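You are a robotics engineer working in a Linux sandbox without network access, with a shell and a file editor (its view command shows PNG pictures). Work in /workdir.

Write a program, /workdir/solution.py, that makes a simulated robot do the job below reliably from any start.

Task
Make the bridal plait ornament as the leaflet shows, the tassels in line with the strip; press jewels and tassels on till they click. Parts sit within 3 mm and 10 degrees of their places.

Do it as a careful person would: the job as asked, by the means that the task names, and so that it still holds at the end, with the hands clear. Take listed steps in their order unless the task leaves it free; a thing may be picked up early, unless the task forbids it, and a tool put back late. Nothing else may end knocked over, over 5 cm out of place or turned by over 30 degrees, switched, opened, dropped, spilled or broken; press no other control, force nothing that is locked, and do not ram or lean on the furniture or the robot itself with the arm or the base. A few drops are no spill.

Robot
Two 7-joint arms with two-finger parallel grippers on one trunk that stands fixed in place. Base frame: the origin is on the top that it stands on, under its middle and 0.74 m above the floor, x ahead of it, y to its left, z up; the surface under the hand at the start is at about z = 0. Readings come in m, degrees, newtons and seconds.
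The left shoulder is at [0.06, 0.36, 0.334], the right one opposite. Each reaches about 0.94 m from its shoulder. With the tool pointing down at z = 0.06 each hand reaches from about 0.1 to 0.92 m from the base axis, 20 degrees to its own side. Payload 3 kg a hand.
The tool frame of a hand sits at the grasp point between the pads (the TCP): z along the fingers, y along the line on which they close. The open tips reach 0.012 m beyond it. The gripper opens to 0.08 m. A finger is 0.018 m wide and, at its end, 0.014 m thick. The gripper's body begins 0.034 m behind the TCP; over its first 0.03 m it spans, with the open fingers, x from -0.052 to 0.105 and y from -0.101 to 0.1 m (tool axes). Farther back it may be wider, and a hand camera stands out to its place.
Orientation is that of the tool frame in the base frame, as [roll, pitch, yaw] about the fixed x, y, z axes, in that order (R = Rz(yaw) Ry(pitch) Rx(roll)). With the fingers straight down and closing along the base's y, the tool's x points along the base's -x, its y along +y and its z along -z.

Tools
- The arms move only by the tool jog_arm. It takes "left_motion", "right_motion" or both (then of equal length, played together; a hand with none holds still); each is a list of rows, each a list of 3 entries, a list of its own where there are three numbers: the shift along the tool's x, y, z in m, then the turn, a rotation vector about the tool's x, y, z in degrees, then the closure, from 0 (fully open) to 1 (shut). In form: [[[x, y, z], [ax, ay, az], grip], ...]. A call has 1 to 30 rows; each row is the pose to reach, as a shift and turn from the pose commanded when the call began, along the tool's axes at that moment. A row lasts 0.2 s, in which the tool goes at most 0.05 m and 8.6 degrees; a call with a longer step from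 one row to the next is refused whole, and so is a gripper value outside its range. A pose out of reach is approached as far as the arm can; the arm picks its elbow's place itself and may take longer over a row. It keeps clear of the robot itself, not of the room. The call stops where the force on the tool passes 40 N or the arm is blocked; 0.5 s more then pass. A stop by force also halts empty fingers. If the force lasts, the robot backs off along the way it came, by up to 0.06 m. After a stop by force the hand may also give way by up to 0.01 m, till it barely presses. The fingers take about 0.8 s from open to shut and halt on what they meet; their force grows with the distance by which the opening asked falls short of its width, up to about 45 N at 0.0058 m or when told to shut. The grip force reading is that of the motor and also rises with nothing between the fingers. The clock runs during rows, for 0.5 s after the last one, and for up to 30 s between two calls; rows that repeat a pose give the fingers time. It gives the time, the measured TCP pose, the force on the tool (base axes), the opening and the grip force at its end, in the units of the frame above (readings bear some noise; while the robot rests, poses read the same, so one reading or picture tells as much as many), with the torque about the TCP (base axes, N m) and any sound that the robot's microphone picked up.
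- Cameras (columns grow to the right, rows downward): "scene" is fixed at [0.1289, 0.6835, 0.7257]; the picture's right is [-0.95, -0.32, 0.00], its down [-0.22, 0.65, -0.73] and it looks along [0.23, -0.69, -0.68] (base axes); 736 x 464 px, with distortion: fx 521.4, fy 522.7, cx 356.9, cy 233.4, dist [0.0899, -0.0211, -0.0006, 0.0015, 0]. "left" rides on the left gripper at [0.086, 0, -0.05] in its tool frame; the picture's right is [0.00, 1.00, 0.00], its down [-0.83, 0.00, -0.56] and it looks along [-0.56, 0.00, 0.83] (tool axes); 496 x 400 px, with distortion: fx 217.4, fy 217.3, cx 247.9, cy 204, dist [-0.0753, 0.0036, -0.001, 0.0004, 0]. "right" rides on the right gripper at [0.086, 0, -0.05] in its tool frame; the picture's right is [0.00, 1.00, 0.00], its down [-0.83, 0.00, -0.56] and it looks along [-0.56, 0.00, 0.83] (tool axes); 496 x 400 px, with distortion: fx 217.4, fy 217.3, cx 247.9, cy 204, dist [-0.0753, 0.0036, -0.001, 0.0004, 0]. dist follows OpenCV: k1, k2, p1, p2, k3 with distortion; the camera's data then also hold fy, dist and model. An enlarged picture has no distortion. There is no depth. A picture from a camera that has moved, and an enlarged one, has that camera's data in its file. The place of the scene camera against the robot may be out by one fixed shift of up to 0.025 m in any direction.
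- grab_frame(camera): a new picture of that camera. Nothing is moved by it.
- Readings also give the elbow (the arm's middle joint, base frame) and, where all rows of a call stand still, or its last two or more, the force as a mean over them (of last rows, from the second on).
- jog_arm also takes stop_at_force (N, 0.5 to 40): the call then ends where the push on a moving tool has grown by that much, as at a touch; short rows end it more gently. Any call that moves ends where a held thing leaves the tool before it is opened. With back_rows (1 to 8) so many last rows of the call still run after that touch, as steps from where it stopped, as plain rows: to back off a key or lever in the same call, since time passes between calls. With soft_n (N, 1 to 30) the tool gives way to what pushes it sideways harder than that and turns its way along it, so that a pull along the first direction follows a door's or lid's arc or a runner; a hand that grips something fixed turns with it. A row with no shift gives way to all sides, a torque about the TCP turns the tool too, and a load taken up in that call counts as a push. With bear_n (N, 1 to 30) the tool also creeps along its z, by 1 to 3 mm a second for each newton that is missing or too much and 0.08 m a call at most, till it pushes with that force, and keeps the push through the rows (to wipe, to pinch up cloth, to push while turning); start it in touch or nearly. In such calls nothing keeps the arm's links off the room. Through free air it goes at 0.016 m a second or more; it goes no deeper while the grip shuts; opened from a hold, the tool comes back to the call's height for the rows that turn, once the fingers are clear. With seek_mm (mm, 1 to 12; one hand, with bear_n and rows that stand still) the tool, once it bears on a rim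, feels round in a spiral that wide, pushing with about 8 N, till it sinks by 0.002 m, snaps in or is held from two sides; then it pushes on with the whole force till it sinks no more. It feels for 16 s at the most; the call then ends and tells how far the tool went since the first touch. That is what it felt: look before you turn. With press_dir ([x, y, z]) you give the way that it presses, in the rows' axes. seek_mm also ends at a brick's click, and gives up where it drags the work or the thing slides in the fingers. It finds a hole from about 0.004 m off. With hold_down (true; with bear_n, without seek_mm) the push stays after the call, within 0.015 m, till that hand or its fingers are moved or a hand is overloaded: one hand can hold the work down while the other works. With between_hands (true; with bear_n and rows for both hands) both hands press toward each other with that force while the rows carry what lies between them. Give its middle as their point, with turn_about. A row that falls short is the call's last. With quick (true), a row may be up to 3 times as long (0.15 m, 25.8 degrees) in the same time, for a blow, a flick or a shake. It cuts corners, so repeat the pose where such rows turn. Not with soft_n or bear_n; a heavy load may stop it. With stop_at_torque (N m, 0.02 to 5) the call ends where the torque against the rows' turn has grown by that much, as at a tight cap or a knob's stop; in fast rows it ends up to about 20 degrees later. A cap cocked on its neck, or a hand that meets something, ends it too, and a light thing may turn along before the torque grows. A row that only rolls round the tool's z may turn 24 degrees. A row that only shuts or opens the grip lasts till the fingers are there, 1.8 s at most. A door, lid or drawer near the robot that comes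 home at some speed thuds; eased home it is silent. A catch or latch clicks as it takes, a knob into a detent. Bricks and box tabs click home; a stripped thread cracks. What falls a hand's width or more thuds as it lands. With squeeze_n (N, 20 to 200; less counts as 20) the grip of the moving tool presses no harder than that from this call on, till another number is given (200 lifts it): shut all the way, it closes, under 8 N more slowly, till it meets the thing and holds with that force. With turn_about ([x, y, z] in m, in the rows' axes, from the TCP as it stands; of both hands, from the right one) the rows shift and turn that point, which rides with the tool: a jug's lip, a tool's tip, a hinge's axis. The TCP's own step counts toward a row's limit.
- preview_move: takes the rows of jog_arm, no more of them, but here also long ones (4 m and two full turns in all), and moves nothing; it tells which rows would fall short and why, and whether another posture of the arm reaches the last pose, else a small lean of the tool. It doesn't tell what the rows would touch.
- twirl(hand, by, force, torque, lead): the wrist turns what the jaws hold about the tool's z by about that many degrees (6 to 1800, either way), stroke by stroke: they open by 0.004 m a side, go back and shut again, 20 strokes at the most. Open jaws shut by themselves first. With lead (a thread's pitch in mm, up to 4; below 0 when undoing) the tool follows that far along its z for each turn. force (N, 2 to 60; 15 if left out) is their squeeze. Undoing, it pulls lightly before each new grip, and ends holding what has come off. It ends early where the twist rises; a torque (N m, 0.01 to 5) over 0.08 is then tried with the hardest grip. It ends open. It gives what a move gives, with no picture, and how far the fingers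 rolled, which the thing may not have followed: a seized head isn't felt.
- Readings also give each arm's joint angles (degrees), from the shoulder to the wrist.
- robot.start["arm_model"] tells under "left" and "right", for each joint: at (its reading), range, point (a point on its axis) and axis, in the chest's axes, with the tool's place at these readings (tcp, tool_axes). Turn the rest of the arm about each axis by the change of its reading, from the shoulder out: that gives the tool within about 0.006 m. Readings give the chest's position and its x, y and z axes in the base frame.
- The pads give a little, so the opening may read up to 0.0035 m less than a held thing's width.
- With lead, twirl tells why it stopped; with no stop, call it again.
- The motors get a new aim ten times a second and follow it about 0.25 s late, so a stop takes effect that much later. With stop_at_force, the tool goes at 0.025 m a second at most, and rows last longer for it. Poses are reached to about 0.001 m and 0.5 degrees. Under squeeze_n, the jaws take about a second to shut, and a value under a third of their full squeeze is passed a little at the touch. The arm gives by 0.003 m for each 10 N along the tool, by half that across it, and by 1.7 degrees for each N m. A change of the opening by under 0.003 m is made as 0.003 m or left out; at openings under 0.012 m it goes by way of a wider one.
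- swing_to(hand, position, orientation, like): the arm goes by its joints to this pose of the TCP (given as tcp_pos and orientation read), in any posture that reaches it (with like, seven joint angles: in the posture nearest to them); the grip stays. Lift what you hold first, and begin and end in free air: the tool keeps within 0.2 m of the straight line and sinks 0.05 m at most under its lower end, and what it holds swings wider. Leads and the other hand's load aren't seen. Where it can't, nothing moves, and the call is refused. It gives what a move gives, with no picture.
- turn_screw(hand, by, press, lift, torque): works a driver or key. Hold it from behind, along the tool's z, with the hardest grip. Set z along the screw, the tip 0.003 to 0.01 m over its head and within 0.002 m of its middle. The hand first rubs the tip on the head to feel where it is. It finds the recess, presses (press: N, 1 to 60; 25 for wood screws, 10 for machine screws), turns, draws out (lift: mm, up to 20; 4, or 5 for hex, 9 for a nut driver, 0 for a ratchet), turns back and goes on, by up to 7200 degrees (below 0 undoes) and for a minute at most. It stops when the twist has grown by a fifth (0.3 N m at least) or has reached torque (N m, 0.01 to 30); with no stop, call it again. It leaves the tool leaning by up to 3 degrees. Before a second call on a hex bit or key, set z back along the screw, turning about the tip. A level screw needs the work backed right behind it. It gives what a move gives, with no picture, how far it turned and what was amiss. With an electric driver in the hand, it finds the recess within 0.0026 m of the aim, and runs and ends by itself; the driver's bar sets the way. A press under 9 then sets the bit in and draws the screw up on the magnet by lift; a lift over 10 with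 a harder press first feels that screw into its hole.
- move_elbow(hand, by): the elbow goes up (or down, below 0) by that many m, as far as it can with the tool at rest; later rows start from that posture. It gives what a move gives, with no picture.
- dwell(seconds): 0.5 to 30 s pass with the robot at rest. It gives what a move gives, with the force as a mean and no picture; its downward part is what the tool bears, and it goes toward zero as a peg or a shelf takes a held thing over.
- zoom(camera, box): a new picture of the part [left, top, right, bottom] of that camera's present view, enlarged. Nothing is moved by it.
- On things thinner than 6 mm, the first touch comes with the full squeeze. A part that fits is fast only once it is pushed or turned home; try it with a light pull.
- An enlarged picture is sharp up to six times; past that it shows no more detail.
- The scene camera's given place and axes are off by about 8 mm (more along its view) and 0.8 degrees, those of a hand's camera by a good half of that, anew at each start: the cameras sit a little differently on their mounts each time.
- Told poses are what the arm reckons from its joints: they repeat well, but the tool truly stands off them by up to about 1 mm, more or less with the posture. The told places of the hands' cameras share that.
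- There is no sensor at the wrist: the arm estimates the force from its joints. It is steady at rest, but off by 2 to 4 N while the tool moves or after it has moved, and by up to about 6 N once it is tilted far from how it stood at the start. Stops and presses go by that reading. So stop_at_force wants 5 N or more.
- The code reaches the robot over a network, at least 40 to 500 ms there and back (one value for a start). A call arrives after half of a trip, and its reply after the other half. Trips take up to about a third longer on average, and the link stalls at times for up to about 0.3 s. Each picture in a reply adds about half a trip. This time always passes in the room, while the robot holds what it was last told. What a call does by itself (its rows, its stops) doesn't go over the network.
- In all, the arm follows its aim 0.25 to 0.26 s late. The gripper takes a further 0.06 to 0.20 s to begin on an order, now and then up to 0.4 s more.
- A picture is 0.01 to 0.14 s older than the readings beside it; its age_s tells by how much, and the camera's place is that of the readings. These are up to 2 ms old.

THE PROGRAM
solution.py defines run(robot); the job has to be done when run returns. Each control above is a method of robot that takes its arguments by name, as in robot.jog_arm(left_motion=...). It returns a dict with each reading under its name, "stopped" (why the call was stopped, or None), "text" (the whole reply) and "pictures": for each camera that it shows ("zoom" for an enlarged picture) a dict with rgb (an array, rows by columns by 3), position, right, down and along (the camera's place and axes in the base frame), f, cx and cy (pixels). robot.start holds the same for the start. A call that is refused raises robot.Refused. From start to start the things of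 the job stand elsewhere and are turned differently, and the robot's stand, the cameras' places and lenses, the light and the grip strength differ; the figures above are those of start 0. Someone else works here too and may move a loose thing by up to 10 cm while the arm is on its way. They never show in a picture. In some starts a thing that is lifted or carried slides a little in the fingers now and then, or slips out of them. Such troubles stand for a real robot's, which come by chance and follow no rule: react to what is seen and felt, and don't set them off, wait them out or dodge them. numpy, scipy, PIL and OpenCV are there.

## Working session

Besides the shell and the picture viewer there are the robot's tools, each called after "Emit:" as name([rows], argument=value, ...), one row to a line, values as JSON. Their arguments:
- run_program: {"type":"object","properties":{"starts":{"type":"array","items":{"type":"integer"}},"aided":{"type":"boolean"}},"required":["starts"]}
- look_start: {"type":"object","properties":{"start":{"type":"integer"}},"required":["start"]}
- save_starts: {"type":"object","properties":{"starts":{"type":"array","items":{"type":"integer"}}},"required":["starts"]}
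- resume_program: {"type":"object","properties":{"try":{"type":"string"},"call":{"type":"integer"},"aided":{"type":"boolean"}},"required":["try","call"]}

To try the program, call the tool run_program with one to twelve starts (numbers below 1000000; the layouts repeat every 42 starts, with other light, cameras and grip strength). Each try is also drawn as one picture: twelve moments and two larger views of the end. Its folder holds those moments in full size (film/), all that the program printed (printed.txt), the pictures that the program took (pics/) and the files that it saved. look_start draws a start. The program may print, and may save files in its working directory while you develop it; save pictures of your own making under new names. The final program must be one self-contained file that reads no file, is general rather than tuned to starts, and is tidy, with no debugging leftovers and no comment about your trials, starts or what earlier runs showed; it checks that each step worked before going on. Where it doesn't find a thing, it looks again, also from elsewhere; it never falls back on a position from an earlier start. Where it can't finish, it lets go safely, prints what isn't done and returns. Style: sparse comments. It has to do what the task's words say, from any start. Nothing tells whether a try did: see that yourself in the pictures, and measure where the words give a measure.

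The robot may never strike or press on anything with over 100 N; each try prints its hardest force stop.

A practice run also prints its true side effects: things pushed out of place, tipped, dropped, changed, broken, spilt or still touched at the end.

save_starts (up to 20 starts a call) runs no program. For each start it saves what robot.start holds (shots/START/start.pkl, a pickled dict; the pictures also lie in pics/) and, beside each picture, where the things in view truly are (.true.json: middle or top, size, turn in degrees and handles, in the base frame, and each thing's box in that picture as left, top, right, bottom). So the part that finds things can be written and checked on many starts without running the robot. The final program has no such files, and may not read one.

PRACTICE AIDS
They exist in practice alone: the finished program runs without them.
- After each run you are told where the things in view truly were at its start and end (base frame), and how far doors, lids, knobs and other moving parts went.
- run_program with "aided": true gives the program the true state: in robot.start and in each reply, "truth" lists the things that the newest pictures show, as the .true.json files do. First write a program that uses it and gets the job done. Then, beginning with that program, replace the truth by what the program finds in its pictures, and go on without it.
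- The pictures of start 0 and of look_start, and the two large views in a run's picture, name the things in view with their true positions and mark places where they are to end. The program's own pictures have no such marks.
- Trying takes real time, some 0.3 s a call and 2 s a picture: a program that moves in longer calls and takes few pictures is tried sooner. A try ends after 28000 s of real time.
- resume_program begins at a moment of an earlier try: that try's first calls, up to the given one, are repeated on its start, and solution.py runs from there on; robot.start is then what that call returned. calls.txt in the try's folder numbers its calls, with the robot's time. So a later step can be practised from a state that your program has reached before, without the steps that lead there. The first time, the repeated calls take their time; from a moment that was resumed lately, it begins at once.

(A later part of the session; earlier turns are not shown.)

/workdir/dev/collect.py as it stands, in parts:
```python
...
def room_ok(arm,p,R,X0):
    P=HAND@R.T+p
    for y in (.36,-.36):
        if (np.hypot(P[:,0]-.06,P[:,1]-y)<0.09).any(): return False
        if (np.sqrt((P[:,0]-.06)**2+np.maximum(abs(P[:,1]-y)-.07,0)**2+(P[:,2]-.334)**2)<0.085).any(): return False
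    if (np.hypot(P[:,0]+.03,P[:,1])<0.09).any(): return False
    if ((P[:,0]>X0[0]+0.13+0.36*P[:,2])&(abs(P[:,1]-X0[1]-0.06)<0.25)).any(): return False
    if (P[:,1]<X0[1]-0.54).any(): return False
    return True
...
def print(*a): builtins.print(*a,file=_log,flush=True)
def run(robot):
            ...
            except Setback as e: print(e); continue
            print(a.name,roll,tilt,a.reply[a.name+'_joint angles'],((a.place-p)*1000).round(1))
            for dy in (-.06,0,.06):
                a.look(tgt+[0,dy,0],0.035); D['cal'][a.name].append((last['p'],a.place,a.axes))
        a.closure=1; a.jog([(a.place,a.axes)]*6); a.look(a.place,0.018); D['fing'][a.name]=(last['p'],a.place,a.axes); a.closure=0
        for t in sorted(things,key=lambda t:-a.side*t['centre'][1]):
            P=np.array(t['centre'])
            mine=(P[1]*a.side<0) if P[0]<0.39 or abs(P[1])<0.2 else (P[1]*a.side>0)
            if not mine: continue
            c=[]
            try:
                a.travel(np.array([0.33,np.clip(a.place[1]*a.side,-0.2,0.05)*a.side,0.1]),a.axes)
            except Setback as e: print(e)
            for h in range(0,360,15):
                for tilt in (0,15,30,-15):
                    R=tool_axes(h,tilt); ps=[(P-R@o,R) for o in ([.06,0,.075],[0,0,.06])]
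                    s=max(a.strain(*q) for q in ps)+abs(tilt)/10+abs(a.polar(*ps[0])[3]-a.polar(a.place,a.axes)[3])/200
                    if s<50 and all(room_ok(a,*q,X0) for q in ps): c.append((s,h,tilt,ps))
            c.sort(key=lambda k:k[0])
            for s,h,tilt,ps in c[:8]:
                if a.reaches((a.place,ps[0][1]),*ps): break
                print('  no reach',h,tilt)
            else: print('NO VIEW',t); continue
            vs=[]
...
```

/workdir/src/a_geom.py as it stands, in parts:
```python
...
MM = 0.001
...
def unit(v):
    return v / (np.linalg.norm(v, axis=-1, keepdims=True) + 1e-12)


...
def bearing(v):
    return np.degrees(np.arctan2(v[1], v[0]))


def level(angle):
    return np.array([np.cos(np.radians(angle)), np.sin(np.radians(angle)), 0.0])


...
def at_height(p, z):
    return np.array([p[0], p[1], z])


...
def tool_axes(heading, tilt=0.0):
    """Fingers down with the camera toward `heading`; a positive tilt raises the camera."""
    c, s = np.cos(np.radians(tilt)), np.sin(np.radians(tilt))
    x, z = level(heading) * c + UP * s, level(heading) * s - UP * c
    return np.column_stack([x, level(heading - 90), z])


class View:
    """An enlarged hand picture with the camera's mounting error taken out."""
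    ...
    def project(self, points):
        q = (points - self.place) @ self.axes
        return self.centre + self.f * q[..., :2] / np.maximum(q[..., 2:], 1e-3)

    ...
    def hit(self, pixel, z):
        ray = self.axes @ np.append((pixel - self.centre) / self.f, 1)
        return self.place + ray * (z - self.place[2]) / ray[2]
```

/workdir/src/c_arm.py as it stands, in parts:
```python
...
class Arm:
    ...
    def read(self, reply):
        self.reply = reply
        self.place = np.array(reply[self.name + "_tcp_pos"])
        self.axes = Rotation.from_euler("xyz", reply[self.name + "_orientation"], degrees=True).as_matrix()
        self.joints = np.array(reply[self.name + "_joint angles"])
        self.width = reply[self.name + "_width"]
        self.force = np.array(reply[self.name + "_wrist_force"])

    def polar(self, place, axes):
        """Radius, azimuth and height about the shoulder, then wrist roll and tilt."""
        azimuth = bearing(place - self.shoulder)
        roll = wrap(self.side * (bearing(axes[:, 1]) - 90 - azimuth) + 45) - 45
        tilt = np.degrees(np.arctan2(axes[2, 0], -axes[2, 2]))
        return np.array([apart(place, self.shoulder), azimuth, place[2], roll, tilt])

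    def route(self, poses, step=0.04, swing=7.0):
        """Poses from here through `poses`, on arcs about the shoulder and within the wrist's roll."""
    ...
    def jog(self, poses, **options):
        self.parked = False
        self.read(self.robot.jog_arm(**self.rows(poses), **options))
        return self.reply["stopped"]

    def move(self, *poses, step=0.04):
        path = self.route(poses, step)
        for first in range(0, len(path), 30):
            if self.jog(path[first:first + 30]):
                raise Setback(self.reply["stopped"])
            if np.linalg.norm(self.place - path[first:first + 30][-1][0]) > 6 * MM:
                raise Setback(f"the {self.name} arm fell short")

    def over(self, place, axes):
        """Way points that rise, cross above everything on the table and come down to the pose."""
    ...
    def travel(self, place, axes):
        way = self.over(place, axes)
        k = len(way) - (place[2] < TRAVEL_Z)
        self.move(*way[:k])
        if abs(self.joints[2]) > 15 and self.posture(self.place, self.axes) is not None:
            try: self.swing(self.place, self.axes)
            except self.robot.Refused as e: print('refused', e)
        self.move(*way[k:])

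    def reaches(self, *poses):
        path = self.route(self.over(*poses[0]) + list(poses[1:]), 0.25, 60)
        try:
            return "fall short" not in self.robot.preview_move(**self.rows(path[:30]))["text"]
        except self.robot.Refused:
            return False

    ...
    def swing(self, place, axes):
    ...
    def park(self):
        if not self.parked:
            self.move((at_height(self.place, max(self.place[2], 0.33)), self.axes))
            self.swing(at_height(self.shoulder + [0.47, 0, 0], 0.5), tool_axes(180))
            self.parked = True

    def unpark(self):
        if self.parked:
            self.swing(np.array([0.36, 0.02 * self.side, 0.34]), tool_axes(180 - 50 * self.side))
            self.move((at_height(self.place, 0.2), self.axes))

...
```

```bash
cd /workdir; cat > dev/prev2.py <<'E'
import pickle,re,sys,numpy as np
exec(open('src/a_geom.py').read())
o=pickle.load(open(sys.argv[1],'rb'))
S=[]
for h,t,p0,c,n,tx in o:
    m=re.search(r'\(row (\d+): ([^;]*); short by ([\d.]+) m and ([\d.]+)',tx)
    if m and int(m[1])==n: S.append((h,t,c+unit(p0-c)*float(m[3]),m[2].split()[-1][0],c[1],float(m[3]),float(m[4])))
for T in (-20,20,40):
  for H in (270,225,180,135,90,45,0,330):
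    print(T,H,' '.join('%d:%s%s%d'%k for k in sorted((round(bearing(p-[.06,.36,0])),'L' if p[2]<.05 else 'H',k,d*1000) for h,t,p,k,cy,d,_ in S if h==H and t==T and cy>0)))
def box_points(x,y,z,step):
    return np.stack(np.meshgrid(*[np.linspace(a,b,int(abs(b-a)/step)+2) for a,b in (x,y,z)]),-1).reshape(-1,3)*MM
parts=dict(hand=box_points((-20,20),(-102,102),(-100,-34),15),box=box_points((-52,-20),(-22,22),(-85,-50),15),cam=box_points((72,108),(-20,20),(-78,-45),15),fing=box_points((-9,9),(-54,54),(-30,12),15),fl=np.array([at_height(0.045*level(a),z) for a in range(0,360,30) for z in (-.11,-.15,-.2,-.25,-.29)]))
import collections
def seg(P,a,b):
    t=np.clip((P-a)@(b-a)/((b-a)@(b-a)),0,1); return np.linalg.norm(P-a-t[:,None]*(b-a),axis=1)
G=collections.defaultdict(list)
for h,t,p,k,cy,d,_ in S:
    best=[]
    for n,P in parts.items():
        Q=P@tool_axes(h,t).T+p
        for on,a,b in (('base',[.06,.36,0],[.06,.36,.14]),('col',[.06,.36,.14],[.06,.36,.5]),('sh',[.06,.29,.334],[.06,.43,.334]),('rear',[.06,.36,0.03],[.0,.30,.03]),('post',[0,0,0],[0,0,.02])):
            dd=seg(Q,np.array(a),np.array(b)); best.append((dd.min(),n,on))
    d,n,on=min(best); G[(k,on,n)].append(round(d*1000))
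for k in sorted(G): print(k,sorted(G[k]))
E
python3 dev/prev2.py runs/010*/prev.pkl; python3 - <<'E'
import pickle
exec(open('/workdir/src/a_geom.py').read())
D=pickle.load(open('/workdir/runs/009_start9/data.pkl','rb'))
V=[View(D[f'post{i}'],np.zeros(6)) for i in range(3)]
fl=lambda u,v:np.array([495-u,393-v])
for u,v in ((275,124),(252,115),(301,114),(60,156),(100,147),(128,133),(140,88),(411,85),(425,130),(470,150)): print(V[0].hit(fl(u,v),0).round(3))
def tri(a,b):
    return least_squares(lambda p:np.r_[V[a[0]].project(p)-fl(*a[1:]),V[b[0]].project(p)-fl(*b[1:])],[0,0,.1]).x.round(3)
print(tri((0,281,76),(1,752-496,37)),tri((0,278,30),(1,729-496,3)))
E
```

```text
-20 270 -78:Lb141 -68:Hb142 -30:Hb177 -17:Lb192 -10:Hb198
-20 225 -25:Hb211 -12:Lb208
-20 180 -53:Lb206 -42:Ha224 -41:Ha224 -34:Lb194 -32:Lb200 -28:Ha219
-20 135 -54:Lb230 -27:Ha272 -12:Lb262
-20 90 -59:Ha210 -53:Lb210 -41:Ha211 -34:Lb213 -31:Lb211
-20 45 -81:Ha204 -79:Hb206 -73:Ha210 -41:Lb204 -30:Hb196 -28:Ha192 -23:Ha186
-20 0 -72:Hb195 -65:Lb184 -65:Lb185 -32:Lb141 -26:Lb142 -21:Hb144 -18:Lb140
-20 330 -73:Ha146 -49:Lb141 -12:Hb145
20 270 -74:Ha257 -62:Ha219 -61:Ha219 -17:Lb210 -14:Ha217
20 225 -53:Lb211 -51:Ha213 -30:Lb195 -14:Ha173 -14:Lb172
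20 180 -81:Hb200 -78:Hb199 -73:Lb195 -68:Hb188 -63:Ha182 -47:Hb151 -46:Lb156 -22:Lb180 -16:Lb182 -9:Lb182
20 135 -70:Ha140 -26:Ha143 -25:Ha143 -16:Ha144
20 90 -81:Ha148 -78:Ha148 -72:Ha145 -52:Hb141 -43:Lb155 -41:Lb159 -23:Hb189 -22:Hb190 -18:Lb194
20 45 -56:Lb201 -53:Hb203 -50:Lb204 -33:Hb209 -31:Hb210
20 0 -82:Lb205 -79:Lb206 -75:Lb208 -72:Hb209 -59:Ha216 -56:Ha218 -42:Lb213 -41:Ha225 -37:Lb210
20 330 -72:Lb212 -49:Ha247 -27:Lb198 -26:Lb198 -17:Ha216
40 270 -66:Ha248 -63:Ha250 -56:Ha241 -30:La232
40 225 -87:Hb226 -83:Hb229 -48:Hb205 -45:Lb202 -43:Hb201
40 180 -23:Lb147 -19:Lb147 -16:Lb146
40 135 -78:Ha150 -75:Lb144 -62:Hb124 -50:Ha115 -40:Ha125 -25:Ha127 -22:Lb145 -10:Lb142
40 90 -56:Lb145 -19:Lb180 -14:Lb188
40 45 -67:Lb173 -56:Lb192 -41:Hb220 -28:Lb213 -22:Lb217 -16:Hb221 -14:Lb223 -10:Lb228
40 0 -50:Lb234 -46:Ha236 -23:Ha256
40 330 -55:Lb247 -42:Lb268 -36:Ha278
('a', 'base', 'box') [113]
('a', 'base', 'cam') [98, 107, 107]
('a', 'base', 'hand') [94, 95, 96, 97, 99, 100, 104, 105, 110]
('a', 'col', 'cam') [56, 56, 56, 58, 60, 60, 61, 64, 70, 71, 95]
('a', 'col', 'fl') [79, 89]
('a', 'col', 'hand') [95, 103, 109]
('a', 'sh', 'fl') [48, 53, 60, 60, 62, 62, 65, 65, 66, 66, 67, 68, 69, 71, 72, 72, 72, 73, 73, 73, 73, 74, 74, 75, 77, 78, 79, 95, 131]
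('b', 'base', 'box') [101, 102, 103, 104, 104, 110]
('b', 'base', 'cam') [88, 88, 88, 89, 90, 90, 94, 94, 94, 94, 97, 97, 98, 99, 100, 103, 103, 106]
('b', 'base', 'hand') [93, 94, 95, 95, 96, 96, 96, 96, 96, 96, 96, 96, 97, 97, 97, 98, 98, 98, 98, 98, 98, 99, 99, 99, 99, 99, 100, 100, 100, 100, 101, 101, 101, 101, 101, 101, 102, 102, 102, 102, 103, 103, 105, 107, 117]
('b', 'col', 'box') [107, 109]
('b', 'col', 'cam') [67, 71, 92]
('b', 'col', 'fl') [56, 57, 58, 69, 70, 144]
('b', 'col', 'hand') [95, 97, 98, 100, 102, 103]
('b', 'post', 'box') [57, 99, 116]
('b', 'post', 'cam') [48, 49, 49, 60, 80, 86, 115, 116]
('b', 'post', 'fing') [38, 38, 42, 43, 47, 50, 52, 53, 59, 65, 66, 67, 67, 68, 68, 68, 69, 70, 70, 70, 71, 72, 73, 73, 74, 75, 75, 78, 79, 81, 81, 82, 82, 83, 86, 94, 95, 108]
('b', 'post', 'hand') [49, 50, 51, 52, 52, 53, 55, 56, 56, 56, 60, 61, 71, 113, 120]
('b', 'rear', 'cam') [86, 97, 98]
('b', 'rear', 'fing') [98]
('b', 'rear', 'hand') [40, 59, 70, 75, 78, 79, 81, 81, 84, 85, 86, 87, 95, 96, 98, 99, 102]
('b', 'sh', 'fl') [52, 63, 67, 68, 70, 70, 72, 73, 74, 74, 75, 78, 79, 81, 81, 87, 87, 88, 88, 88, 91, 91, 92, 92, 93, 93, 93, 93, 93, 93, 94, 94, 95, 97, 101, 104, 111, 113]
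[0.04  0.005 0.   ]
[ 0.011 -0.037  0.   ]
[0.007 0.058 0.   ]
[ 0.124 -0.336  0.   ]
[ 0.103 -0.285  0.   ]
[ 0.067 -0.253  0.   ]
[-0.096 -0.29   0.   ]
[-0.115  0.341  0.   ]
[0.057 0.271 0.   ]
[0.109 0.312 0.   ]
[0.06  0.005 0.103] [-0.027  0.008  0.142]
```

```bash
cd /workdir; cat src/a_geom.py src/c_arm.py - > solution.py <<'E'
import time,pickle,re
def run(robot):
    f=open('log.txt','w')
    L,R=Arm(robot,'left'),Arm(robot,'right')
    L.park();R.park(); R.unpark(); a=R; a.closure=0.55
    for dr in (-6,-35,-63):
      for tilt in (40,50,60,-25):
        base=dr+180 if tilt>0 else dr
        r=[]
        for off in (-40,-30,-20,-10,0,10,20,30,40):
            A=tool_axes(base+off,tilt)
            c=np.array([0.06,0.36,0.016]); d=level(dr); p0=c+0.24*d
            if not -200<a.polar(p0,A)[3]<112: r.append('--'); continue
            try:
                a.travel(np.array([0.32,0.15,0.1]),A)
                a.swing(a.place,a.axes)
            except Exception as e: pass
            rows=a.route([(p0,A)],0.25,60); n=len(rows)
            tx=robot.preview_move(**a.rows(rows+[(c+0.1*d,A)]))['text']
            m=re.search(r'\(row (\d+): ([^;]*); short by ([\d.]+) m and ([\d.]+)',tx)
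            r.append('%d:%s%s%d'%(off,'' if int(m[1])==n+1 else '!',m[2].split()[-1][0],100+float(m[3])*1000) if m else tx)
        print(dr,tilt,*r,file=f,flush=True)
E
```

```text
(no output)
```

Emit:
run_program(starts=[9], aided=true)

```text
start 9: the program ran to its end; ended at 342 s after 253 calls; force stops 0; side effects: none; picture: runs/011_start9/film.png
truly, at the start (base frame, m): large bud wreath middle [0.448, 0.087, 0.028], turned -90.0 degrees; large bud wreath middle [0.448, 0.342, 0.028], turned -59.0 degrees; medium bud wreath middle [0.448, -0.083, 0.028], turned -28.0 degrees; medium bud wreath middle [0.448, 0.257, 0.028], turned 3.0 degrees; small bud wreath middle [0.448, 0.002, 0.028], turned 34.0 degrees; small bud wreath middle [0.448, 0.172, 0.028], turned 65.0 degrees; jewel middle [0.204, -0.13, 0.01], turned 85.0 degrees; jewel middle [0.202, 0.08, 0.007], turned -164.0 degrees; jewel middle [0.243, -0.243, 0.019], turned 27.0 degrees; jewel middle [0.165, -0.229, 0.007], turned -174.0 degrees; jewel middle [0.271, 0.188, 0.019], turned -75.0 degrees; jewel middle [0.246, 0.126, 0.019], turned 176.0 degrees; tassel middle [0.217, 0.249, 0.017], turned -38.0 degrees; tassel middle [0.162, -0.028, 0.01], turned -98.0 degrees; tassel middle [0.267, 0.342, 0.022], turned 88.0 degrees; plait ornament leaflet middle [0.602, 0.052, 0.133], turned -92.0 degrees
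truly, at the end (base frame, m): large bud wreath middle [0.447, 0.086, 0.028], turned -90.0 degrees; large bud wreath middle [0.447, 0.341, 0.028], turned -59.0 degrees; medium bud wreath middle [0.447, -0.084, 0.028], turned -28.0 degrees; medium bud wreath middle [0.447, 0.256, 0.028], turned 3.0 degrees; small bud wreath middle [0.447, 0.001, 0.028], turned 55.0 degrees; small bud wreath middle [0.447, 0.171, 0.028], turned 65.0 degrees; jewel middle [0.204, -0.13, 0.01], turned 85.0 degrees; jewel middle [0.202, 0.08, 0.007], turned -164.0 degrees; jewel middle [0.241, -0.244, 0.019], turned 27.0 degrees; jewel middle [0.165, -0.229, 0.007], turned -174.0 degrees; jewel middle [0.28, 0.186, 0.019], turned -77.0 degrees; jewel middle [0.255, 0.132, 0.019], turned 173.0 degrees; tassel middle [0.216, 0.249, 0.017], turned -40.0 degrees; tassel middle [0.162, -0.028, 0.01], turned -98.0 degrees; tassel middle [0.267, 0.342, 0.022], turned 88.0 degrees; plait board middle [0.352, 0.071, 0.013], turned -90.0 degrees
```

```bash
cd /workdir; cat runs/011*/log.txt; python3 - <<'E'
import pickle,cv2,numpy as np
ims=[]
for s in (6,9):
    D=pickle.load(open(f'runs/009_start{s}/data.pkl','rb'))
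    ims+=[D['cal']['left'][i][0]['rgb'] for i in (1,4,13)]
    for t,a,vs in D['parts']:
        if t['tilt']>5 or (s==9 and t['name'].startswith('small') and a=='left'): ims+=[v['rgb'] for v in vs]
ims+=[D['fing'][k][0]['rgb'] for k in D['fing']]
ims=ims[:16]
cv2.imwrite('dev/t.png',np.vstack([np.hstack(ims[i*4:i*4+4]) for i in range(len(ims)//4)])[:,:,::-1])
E
```

```text
-6 40 -- -30:b144 -20:b147 -10:b147 0:b145 10:!s107 20:!s132 30:!s155 40:!s174
-6 50 -- -30:b129 -20:b129 -10:b129 0:b128 10:!s134 20:!s166 30:!s193 40:!s216
-6 60 -- -30:b113 -20:b113 -10:b110 0:!s125 10:!s162 20:!s200 30:!s231 40:!s258
-6 -25 -40:a138 -30:b136 -20:b136 -10:b134 0:b131 10:b132 20:b135 30:b135 40:!s114
-35 40 -- -- -- -- 0:b147 10:b148 20:b148 30:b147 40:b144
-35 50 -- -- -- -- 0:b129 10:b131 20:b132 30:b132 40:b131
-35 60 -- -- -- -- 0:b110 10:b112 20:b113 30:b116 40:b116
-35 -25 -40:a147 -30:b138 -20:b136 -10:a135 0:a134 10:b135 20:b136 30:b138 40:b136
-63 40 -40:!s221 -30:!s185 -20:!s142 -- -- -- -- 30:!a112 40:b142
-63 50 -40:!s121 -30:b134 -20:b132 -- -- -- -- 30:b132 40:b131
-63 60 -40:!s250 -30:!s261 -20:!s268 -- -- -- -- 30:b116 40:b116
-63 -25 -40:b138 -30:b138 -20:b138 -10:b134 0:b134 10:b135 20:b137 30:b137 40:b137
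```

View /workdir/dev/t.png

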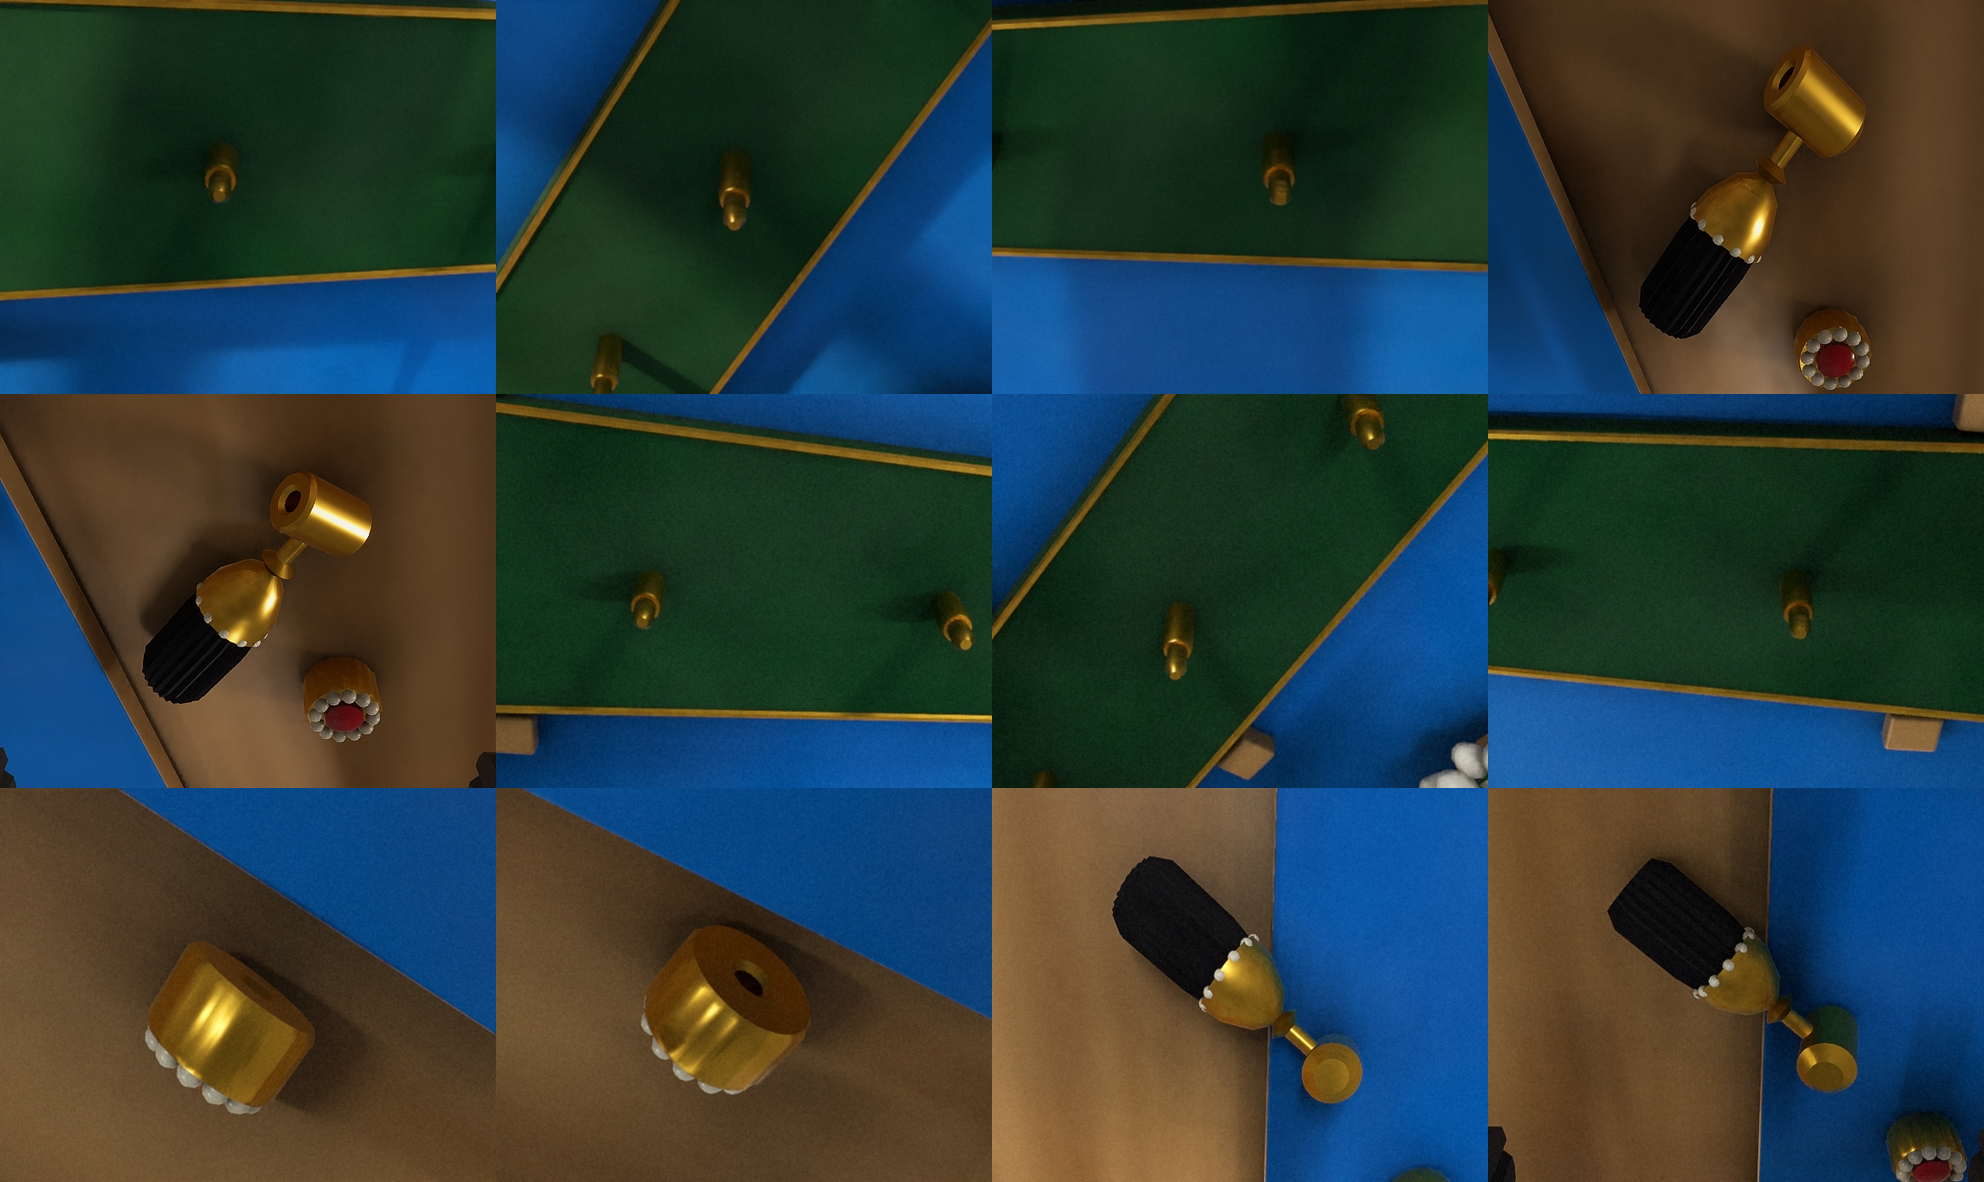

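```bash
cd /workdir; awk '{d=$2-t; t=$2; if($4=="swing_to" && d>2.5) printf "%s:%.1f ", $1,d}' runs/011*/calls.txt; echo; for r in runs/009*; do awk '{d=$2-t; t=$2; if($4=="swing_to") printf "%s:%.1f ", $1,d}' $r/calls.txt; echo; done
cat src/a_geom.py src/c_arm.py - > solution.py <<'E'
import time,pickle,re
def run(robot):
    f=open('log.txt','w')
    L,R=Arm(robot,'left'),Arm(robot,'right')
    L.park();R.park()
    for a in (L,R):
      a.unpark(); a.closure=0.6
      for tilt in (0,30,50,58,65,72,-20,-27,-34,-40) if a is L else (0,58,65,-27,-34):
        A=tool_axes(-90*a.side,tilt); p=np.array([0.16,-0.07*a.side-(0.06*a.side if tilt>0 else 0),0.055])
        a.move((p,A))
        st=a.jog(a.route([(at_height(p,0.005),A)],0.002),stop_at_force=6)
        print(a.name,tilt,a.place,a.force,a.joints.tolist(),st,file=f,flush=True)
        if tilt==0: print([k for k in a.reply],file=f)
        a.move((p,A))
      a.move((np.array([0.3,-0.05*a.side,0.15]),tool_axes(-90*a.side,0))); a.move((a.place,tool_axes(180-50*a.side)))
      a.park()
E
```

```text
5:2.6 192:2.7 204:3.6 219:3.6 226:2.7 
2:1.6 4:1.6 5:1.8 12:1.8 20:1.7 22:1.6 23:2.3 38:1.5 47:1.3 52:2.5 62:2.5 71:1.5 88:1.4 104:1.5 111:1.7 126:3.0 127:2.2 142:1.5 151:1.3 156:2.6 174:1.6 190:1.4 201:1.5 208:1.8 226:1.4 228:2.7 
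2:1.9 4:1.7 5:2.1 12:2.4 20:2.1 22:1.9 23:2.5 38:1.8 47:1.6 52:2.7 62:2.1 64:1.8 72:2.0 78:1.6 97:1.5 114:1.8 130:2.7 131:2.6 146:1.8 155:1.7 160:2.7 178:2.0 222:1.8 234:1.7 236:1.7 238:3.0 
```

Emit:
run_program(starts=[1], aided=true)

```text
start 1: the program crashed; ended at 39 s after 19 calls; force stops 0; side effects: none; picture: runs/012_start1/film.png
truly, at the start (base frame, m): large bud wreath middle [0.448, 0.087, 0.028], turned -90.0 degrees; large bud wreath middle [0.448, 0.342, 0.028], turned -59.0 degrees; medium bud wreath middle [0.448, -0.083, 0.028], turned -28.0 degrees; medium bud wreath middle [0.448, 0.257, 0.028], turned 3.0 degrees; small bud wreath middle [0.448, 0.002, 0.028], turned 34.0 degrees; small bud wreath middle [0.448, 0.172, 0.028], turned 65.0 degrees; jewel middle [0.272, -0.252, 0.019], turned -52.0 degrees; jewel middle [0.226, 0.174, 0.019], turned 157.0 degrees; jewel middle [0.185, -0.261, 0.007], turned -36.0 degrees; jewel middle [0.392, -0.232, 0.019], turned -170.0 degrees; jewel middle [0.458, -0.142, 0.019], turned 14.0 degrees; jewel middle [0.255, 0.1, 0.019], turned -157.0 degrees; tassel middle [0.32, 0.317, 0.022], turned -156.0 degrees; tassel middle [0.363, 0.266, 0.022], turned 178.0 degrees; tassel middle [0.322, 0.365, 0.022], turned 180.0 degrees; plait ornament leaflet middle [0.617, 0.052, 0.133], turned -91.0 degrees
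truly, at the end (base frame, m): large bud wreath middle [0.448, 0.087, 0.028], turned -90.0 degrees; large bud wreath middle [0.448, 0.342, 0.028], turned -59.0 degrees; medium bud wreath middle [0.448, -0.083, 0.028], turned -28.0 degrees; medium bud wreath middle [0.448, 0.257, 0.028], turned 3.0 degrees; small bud wreath middle [0.448, 0.002, 0.028], turned 34.0 degrees; small bud wreath middle [0.448, 0.172, 0.028], turned 65.0 degrees; jewel middle [0.226, 0.174, 0.019], turned 157.0 degrees; jewel middle [0.392, -0.232, 0.019], turned -170.0 degrees; jewel middle [0.458, -0.142, 0.019], turned 14.0 degrees; jewel middle [0.255, 0.1, 0.019], turned -157.0 degrees; tassel middle [0.32, 0.317, 0.022], turned -156.0 degrees; tassel middle [0.363, 0.266, 0.022], turned 178.0 degrees; tassel middle [0.322, 0.365, 0.022], turned 180.0 degrees; plait strip middle [0.353, 0.01, 0.025], turned -90.0 degrees; plait board middle [0.353, 0.072, 0.013], turned -90.0 degrees
Traceback (most recent call last):
  File "solution.py", line 272, in run
    a.move((p,A))
    ~~~~~~^^^^^^^
  File "solution.py", line 177, in move
    raise Setback(f"the {self.name} arm fell short")
<run_path>.Setback: the left arm fell short
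```

```bash
cd /workdir; cut -c1-260 runs/012*/log.txt
```

```text
left 0 [ 0.1598 -0.0697  0.0124] [ 0.6 -0.4  2.7] [55.7, 26.8, 14.9, 143.6, -32.9, 12.3, -168.4] stopped in row 24 (left hand): the force on the tool changed by as much as was asked; the commanded pose now lies on the row's line, as far along as the tool got
['stopped', 'text', 'time_s', 'left_tcp_pos', 'left_orientation', 'left_wrist_force', 'left_moment', 'left_width', 'left_grip_force', 'left_joint angles', 'left_elbow', 'right_tcp_pos', 'right_orientation', 'right_wrist_force', 'right_moment', 'right_width', '
left 30 [ 0.1596 -0.1292  0.0153] [-0.7 -2.1 -0.1] [77.2, 37.2, -5.4, 144.7, -21.2, -32.9, -175.3] stopped in row 24 (left hand): the force on the tool changed by as much as was asked; the commanded pose now lies on the row's line, as far along as the tool got
left 50 [ 0.1617 -0.1318  0.0549] [-1.  -2.1  2.5] [47.0, 34.6, 28.8, 149.1, 5.4, -32.3, -208.6] None
left 58 [ 0.1641 -0.1352  0.0569] [-1.9 -1.7  2.7] [45.7, 34.8, 29.2, 148.7, 3.6, -32.1, -208.3] None
```

```bash
cd /workdir; sed -i 's/A=tool_axes(-90\*a.side,tilt); p=np.array(\[0.16,-0.07\*a.side-(0.06\*a.side if tilt>0 else 0),0.055\])/A=tool_axes(90*a.side,tilt); p=np.array([0.165,-0.03*a.side-(0.18*a.side if tilt<0 else 0),0.055])/; s/tool_axes(-90\*a.side,0)/tool_axes(90*a.side,0)/' solution.py; sed -i 's/^        a.move((p,A))$/        a.jog(a.route([(p,A)]))/' solution.py
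```

```text
(no output)
```

Emit:
run_program(starts=[1], aided=true)

```text
start 1: the program ran to its end; ended at 149 s after 61 calls; force stops 0; side effects: none; picture: runs/013_start1/film.png
truly, at the start (base frame, m): large bud wreath middle [0.448, 0.087, 0.028], turned -90.0 degrees; large bud wreath middle [0.448, 0.342, 0.028], turned -59.0 degrees; medium bud wreath middle [0.448, -0.083, 0.028], turned -28.0 degrees; medium bud wreath middle [0.448, 0.257, 0.028], turned 3.0 degrees; small bud wreath middle [0.448, 0.002, 0.028], turned 34.0 degrees; small bud wreath middle [0.448, 0.172, 0.028], turned 65.0 degrees; jewel middle [0.272, -0.252, 0.019], turned -52.0 degrees; jewel middle [0.226, 0.174, 0.019], turned 157.0 degrees; jewel middle [0.185, -0.261, 0.007], turned -36.0 degrees; jewel middle [0.392, -0.232, 0.019], turned -170.0 degrees; jewel middle [0.458, -0.142, 0.019], turned 14.0 degrees; jewel middle [0.255, 0.1, 0.019], turned -157.0 degrees; tassel middle [0.32, 0.317, 0.022], turned -156.0 degrees; tassel middle [0.363, 0.266, 0.022], turned 178.0 degrees; tassel middle [0.322, 0.365, 0.022], turned 180.0 degrees; plait ornament leaflet middle [0.617, 0.052, 0.133], turned -91.0 degrees
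truly, at the end (base frame, m): large bud wreath middle [0.448, 0.087, 0.028], turned -90.0 degrees; large bud wreath middle [0.448, 0.342, 0.028], turned -59.0 degrees; medium bud wreath middle [0.448, -0.083, 0.028], turned -28.0 degrees; medium bud wreath middle [0.448, 0.257, 0.028], turned 3.0 degrees; small bud wreath middle [0.448, 0.002, 0.028], turned 34.0 degrees; small bud wreath middle [0.448, 0.172, 0.028], turned 65.0 degrees; jewel middle [0.272, -0.252, 0.019], turned -52.0 degrees; jewel middle [0.226, 0.174, 0.019], turned 157.0 degrees; jewel middle [0.178, -0.187, 0.007], turned -32.0 degrees; jewel middle [0.392, -0.232, 0.019], turned -170.0 degrees; jewel middle [0.458, -0.142, 0.019], turned 14.0 degrees; jewel middle [0.255, 0.1, 0.019], turned -157.0 degrees; tassel middle [0.32, 0.317, 0.022], turned -156.0 degrees; tassel middle [0.363, 0.266, 0.022], turned 178.0 degrees; tassel middle [0.322, 0.365, 0.022], turned 180.0 degrees
```

```bash
cd /workdir; cut -c1-170 runs/013*/log.txt
```

```text
left 0 [ 0.1653 -0.0304  0.0125] [-1.4 -3.1  4.3] [65.9, 22.9, 4.9, 151.3, -18.3, 6.3, -1.4] stopped in row 25 (left hand): the force on the tool changed by as much as wa
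['stopped', 'text', 'time_s', 'left_tcp_pos', 'left_orientation', 'left_wrist_force', 'left_moment', 'left_width', 'left_grip_force', 'left_joint angles', 'left_elbow', '
left 30 [ 0.1648 -0.03    0.0152] [-1.8 -2.5  2.2] [64.8, 29.1, 11.3, 131.7, -16.0, 50.6, -0.2] stopped in row 22 (left hand): the force on the tool changed by as much as
left 50 [ 0.1652 -0.0297  0.0211] [-1.8 -1.8 -0.4] [67.3, 39.1, 11.5, 115.6, -15.5, 76.8, 0.2] stopped in row 19 (left hand): the force on the tool changed by as much as 
left 58 [ 0.165  -0.03    0.0206] [-0.1 -0.9  1.3] [68.4, 44.3, 11.3, 108.5, -15.5, 86.8, 0.4] stopped in row 20 (left hand): the force on the tool changed by as much as 
left 65 [ 0.1655 -0.03    0.0286] [-0.9 -2.1  0.7] [30.3, 72.8, 56.9, 98.8, -45.8, 114.9, 27.0] stopped in row 16 (left hand): the force on the tool changed by as much as
left 72 [ 0.165  -0.0301  0.0509] [ 0.3 -1.1  2.4] [20.7, 96.4, 77.6, 95.5, -59.7, 136.2, 41.0] None
left -20 [ 0.1652 -0.2098  0.0147] [-2.   0.2  3.1] [6.6, 80.7, 66.7, 120.8, -109.5, 49.9, 45.0] stopped in row 24 (left hand): the force on the tool changed by as much a
left -27 [ 0.165  -0.2098  0.0151] [ 0.8 -3.5  3.2] [4.8, 81.4, 65.2, 122.3, -118.9, 44.6, 50.2] stopped in row 24 (left hand): the force on the tool changed by as much a
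left -34 [ 0.1656 -0.21    0.0152] [-1.2 -2.5  3.4] [2.9, 83.1, 64.0, 123.0, -129.2, 40.4, 55.6] stopped in row 23 (left hand): the force on the tool changed by as much a
left -40 [ 0.1651 -0.2104  0.0233] [0.  0.6 4.7] [2.3, 81.9, 63.0, 123.5, -138.3, 35.9, 63.2] stopped in row 18 (left hand): the force on the tool changed by as much as w
right 0 [0.1652 0.0307 0.0122] [0.3 0.  0.1] [65.8, 23.0, 5.0, 151.4, -18.1, 5.8, -1.6] stopped in row 24 (right hand): the force on the tool changed by as much as was as
['stopped', 'text', 'time_s', 'left_tcp_pos', 'left_orientation', 'left_wrist_force', 'left_moment', 'left_width', 'left_grip_force', 'left_joint angles', 'left_elbow', '
right 58 [0.165  0.0311 0.0202] [-1.  -0.9 -1.6] [69.2, 44.3, 10.3, 108.4, -14.8, 86.5, -0.2] stopped in row 20 (right hand): the force on the tool changed by as much as 
right 65 [0.1649 0.0305 0.0282] [-1.5 -1.3 -0.5] [25.6, 81.9, 64.8, 97.6, -52.5, 121.7, 31.9] stopped in row 16 (right hand): the force on the tool changed by as much as 
right -27 [0.1649 0.2099 0.0148] [ 1.2 -0.7  1.7] [4.4, 82.4, 65.7, 122.4, -118.8, 45.7, 49.6] stopped in row 22 (right hand): the force on the tool changed by as much as
right -34 [0.1647 0.21   0.0153] [ 1.1 -0.4  1.3] [3.9, 81.3, 63.2, 122.8, -129.4, 38.9, 57.5] stopped in row 24 (right hand): the force on the tool changed by as much as
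```

```bash
cd /workdir; python3 - <<'E'
s=open('src/c_arm.py').read()
a=s.index("        way = self.over(place, axes)\n        k ="); b=s.index("    def reaches")
s=s[:a]+"        self.move(*self.over(place, axes))\n\n"+s[b:]
open('src/c_arm.py','w').write(s)
s=open('dev/collect.py').read()
s=s.replace("<0.09).any(): return False\n        if (np.sqrt","<0.105).any(): return False\n        if (np.sqrt")
s=s.replace("np.clip(a.place[1]*a.side,-0.2,0.05)*a.side,0.1]),a.axes)","np.clip(a.place[1]*a.side,-0.15,0.0)*a.side,0.15]),tool_axes(bearing(a.axes[:,1])+90))\n                if abs(a.joints[2])>20: a.swing(a.place,a.axes)")
s=s.replace("for tilt in (0,15,30,-15):","for tilt in (0,15,30,45,-15,-28):")
s=s.replace("ps=[(P-R@o,R) for o in ([.06,0,.075],[0,0,.06])]","ps=[(P-R@o,R) for o in ([.06,0,.075],[0,0,.06])] if tilt<20 else [(P-R@o,R) for o in ([.02,0,.13],[-.02,0,.08])]")
s=s.replace("            if not mine: continue","            if not mine or ('wreath' in t['name'] and np.random.rand()<0.6): continue")
open('dev/collect.py','w').write(s)
E
cat src/a_geom.py src/c_arm.py dev/collect.py > solution.py
```

```text
(no output)
```

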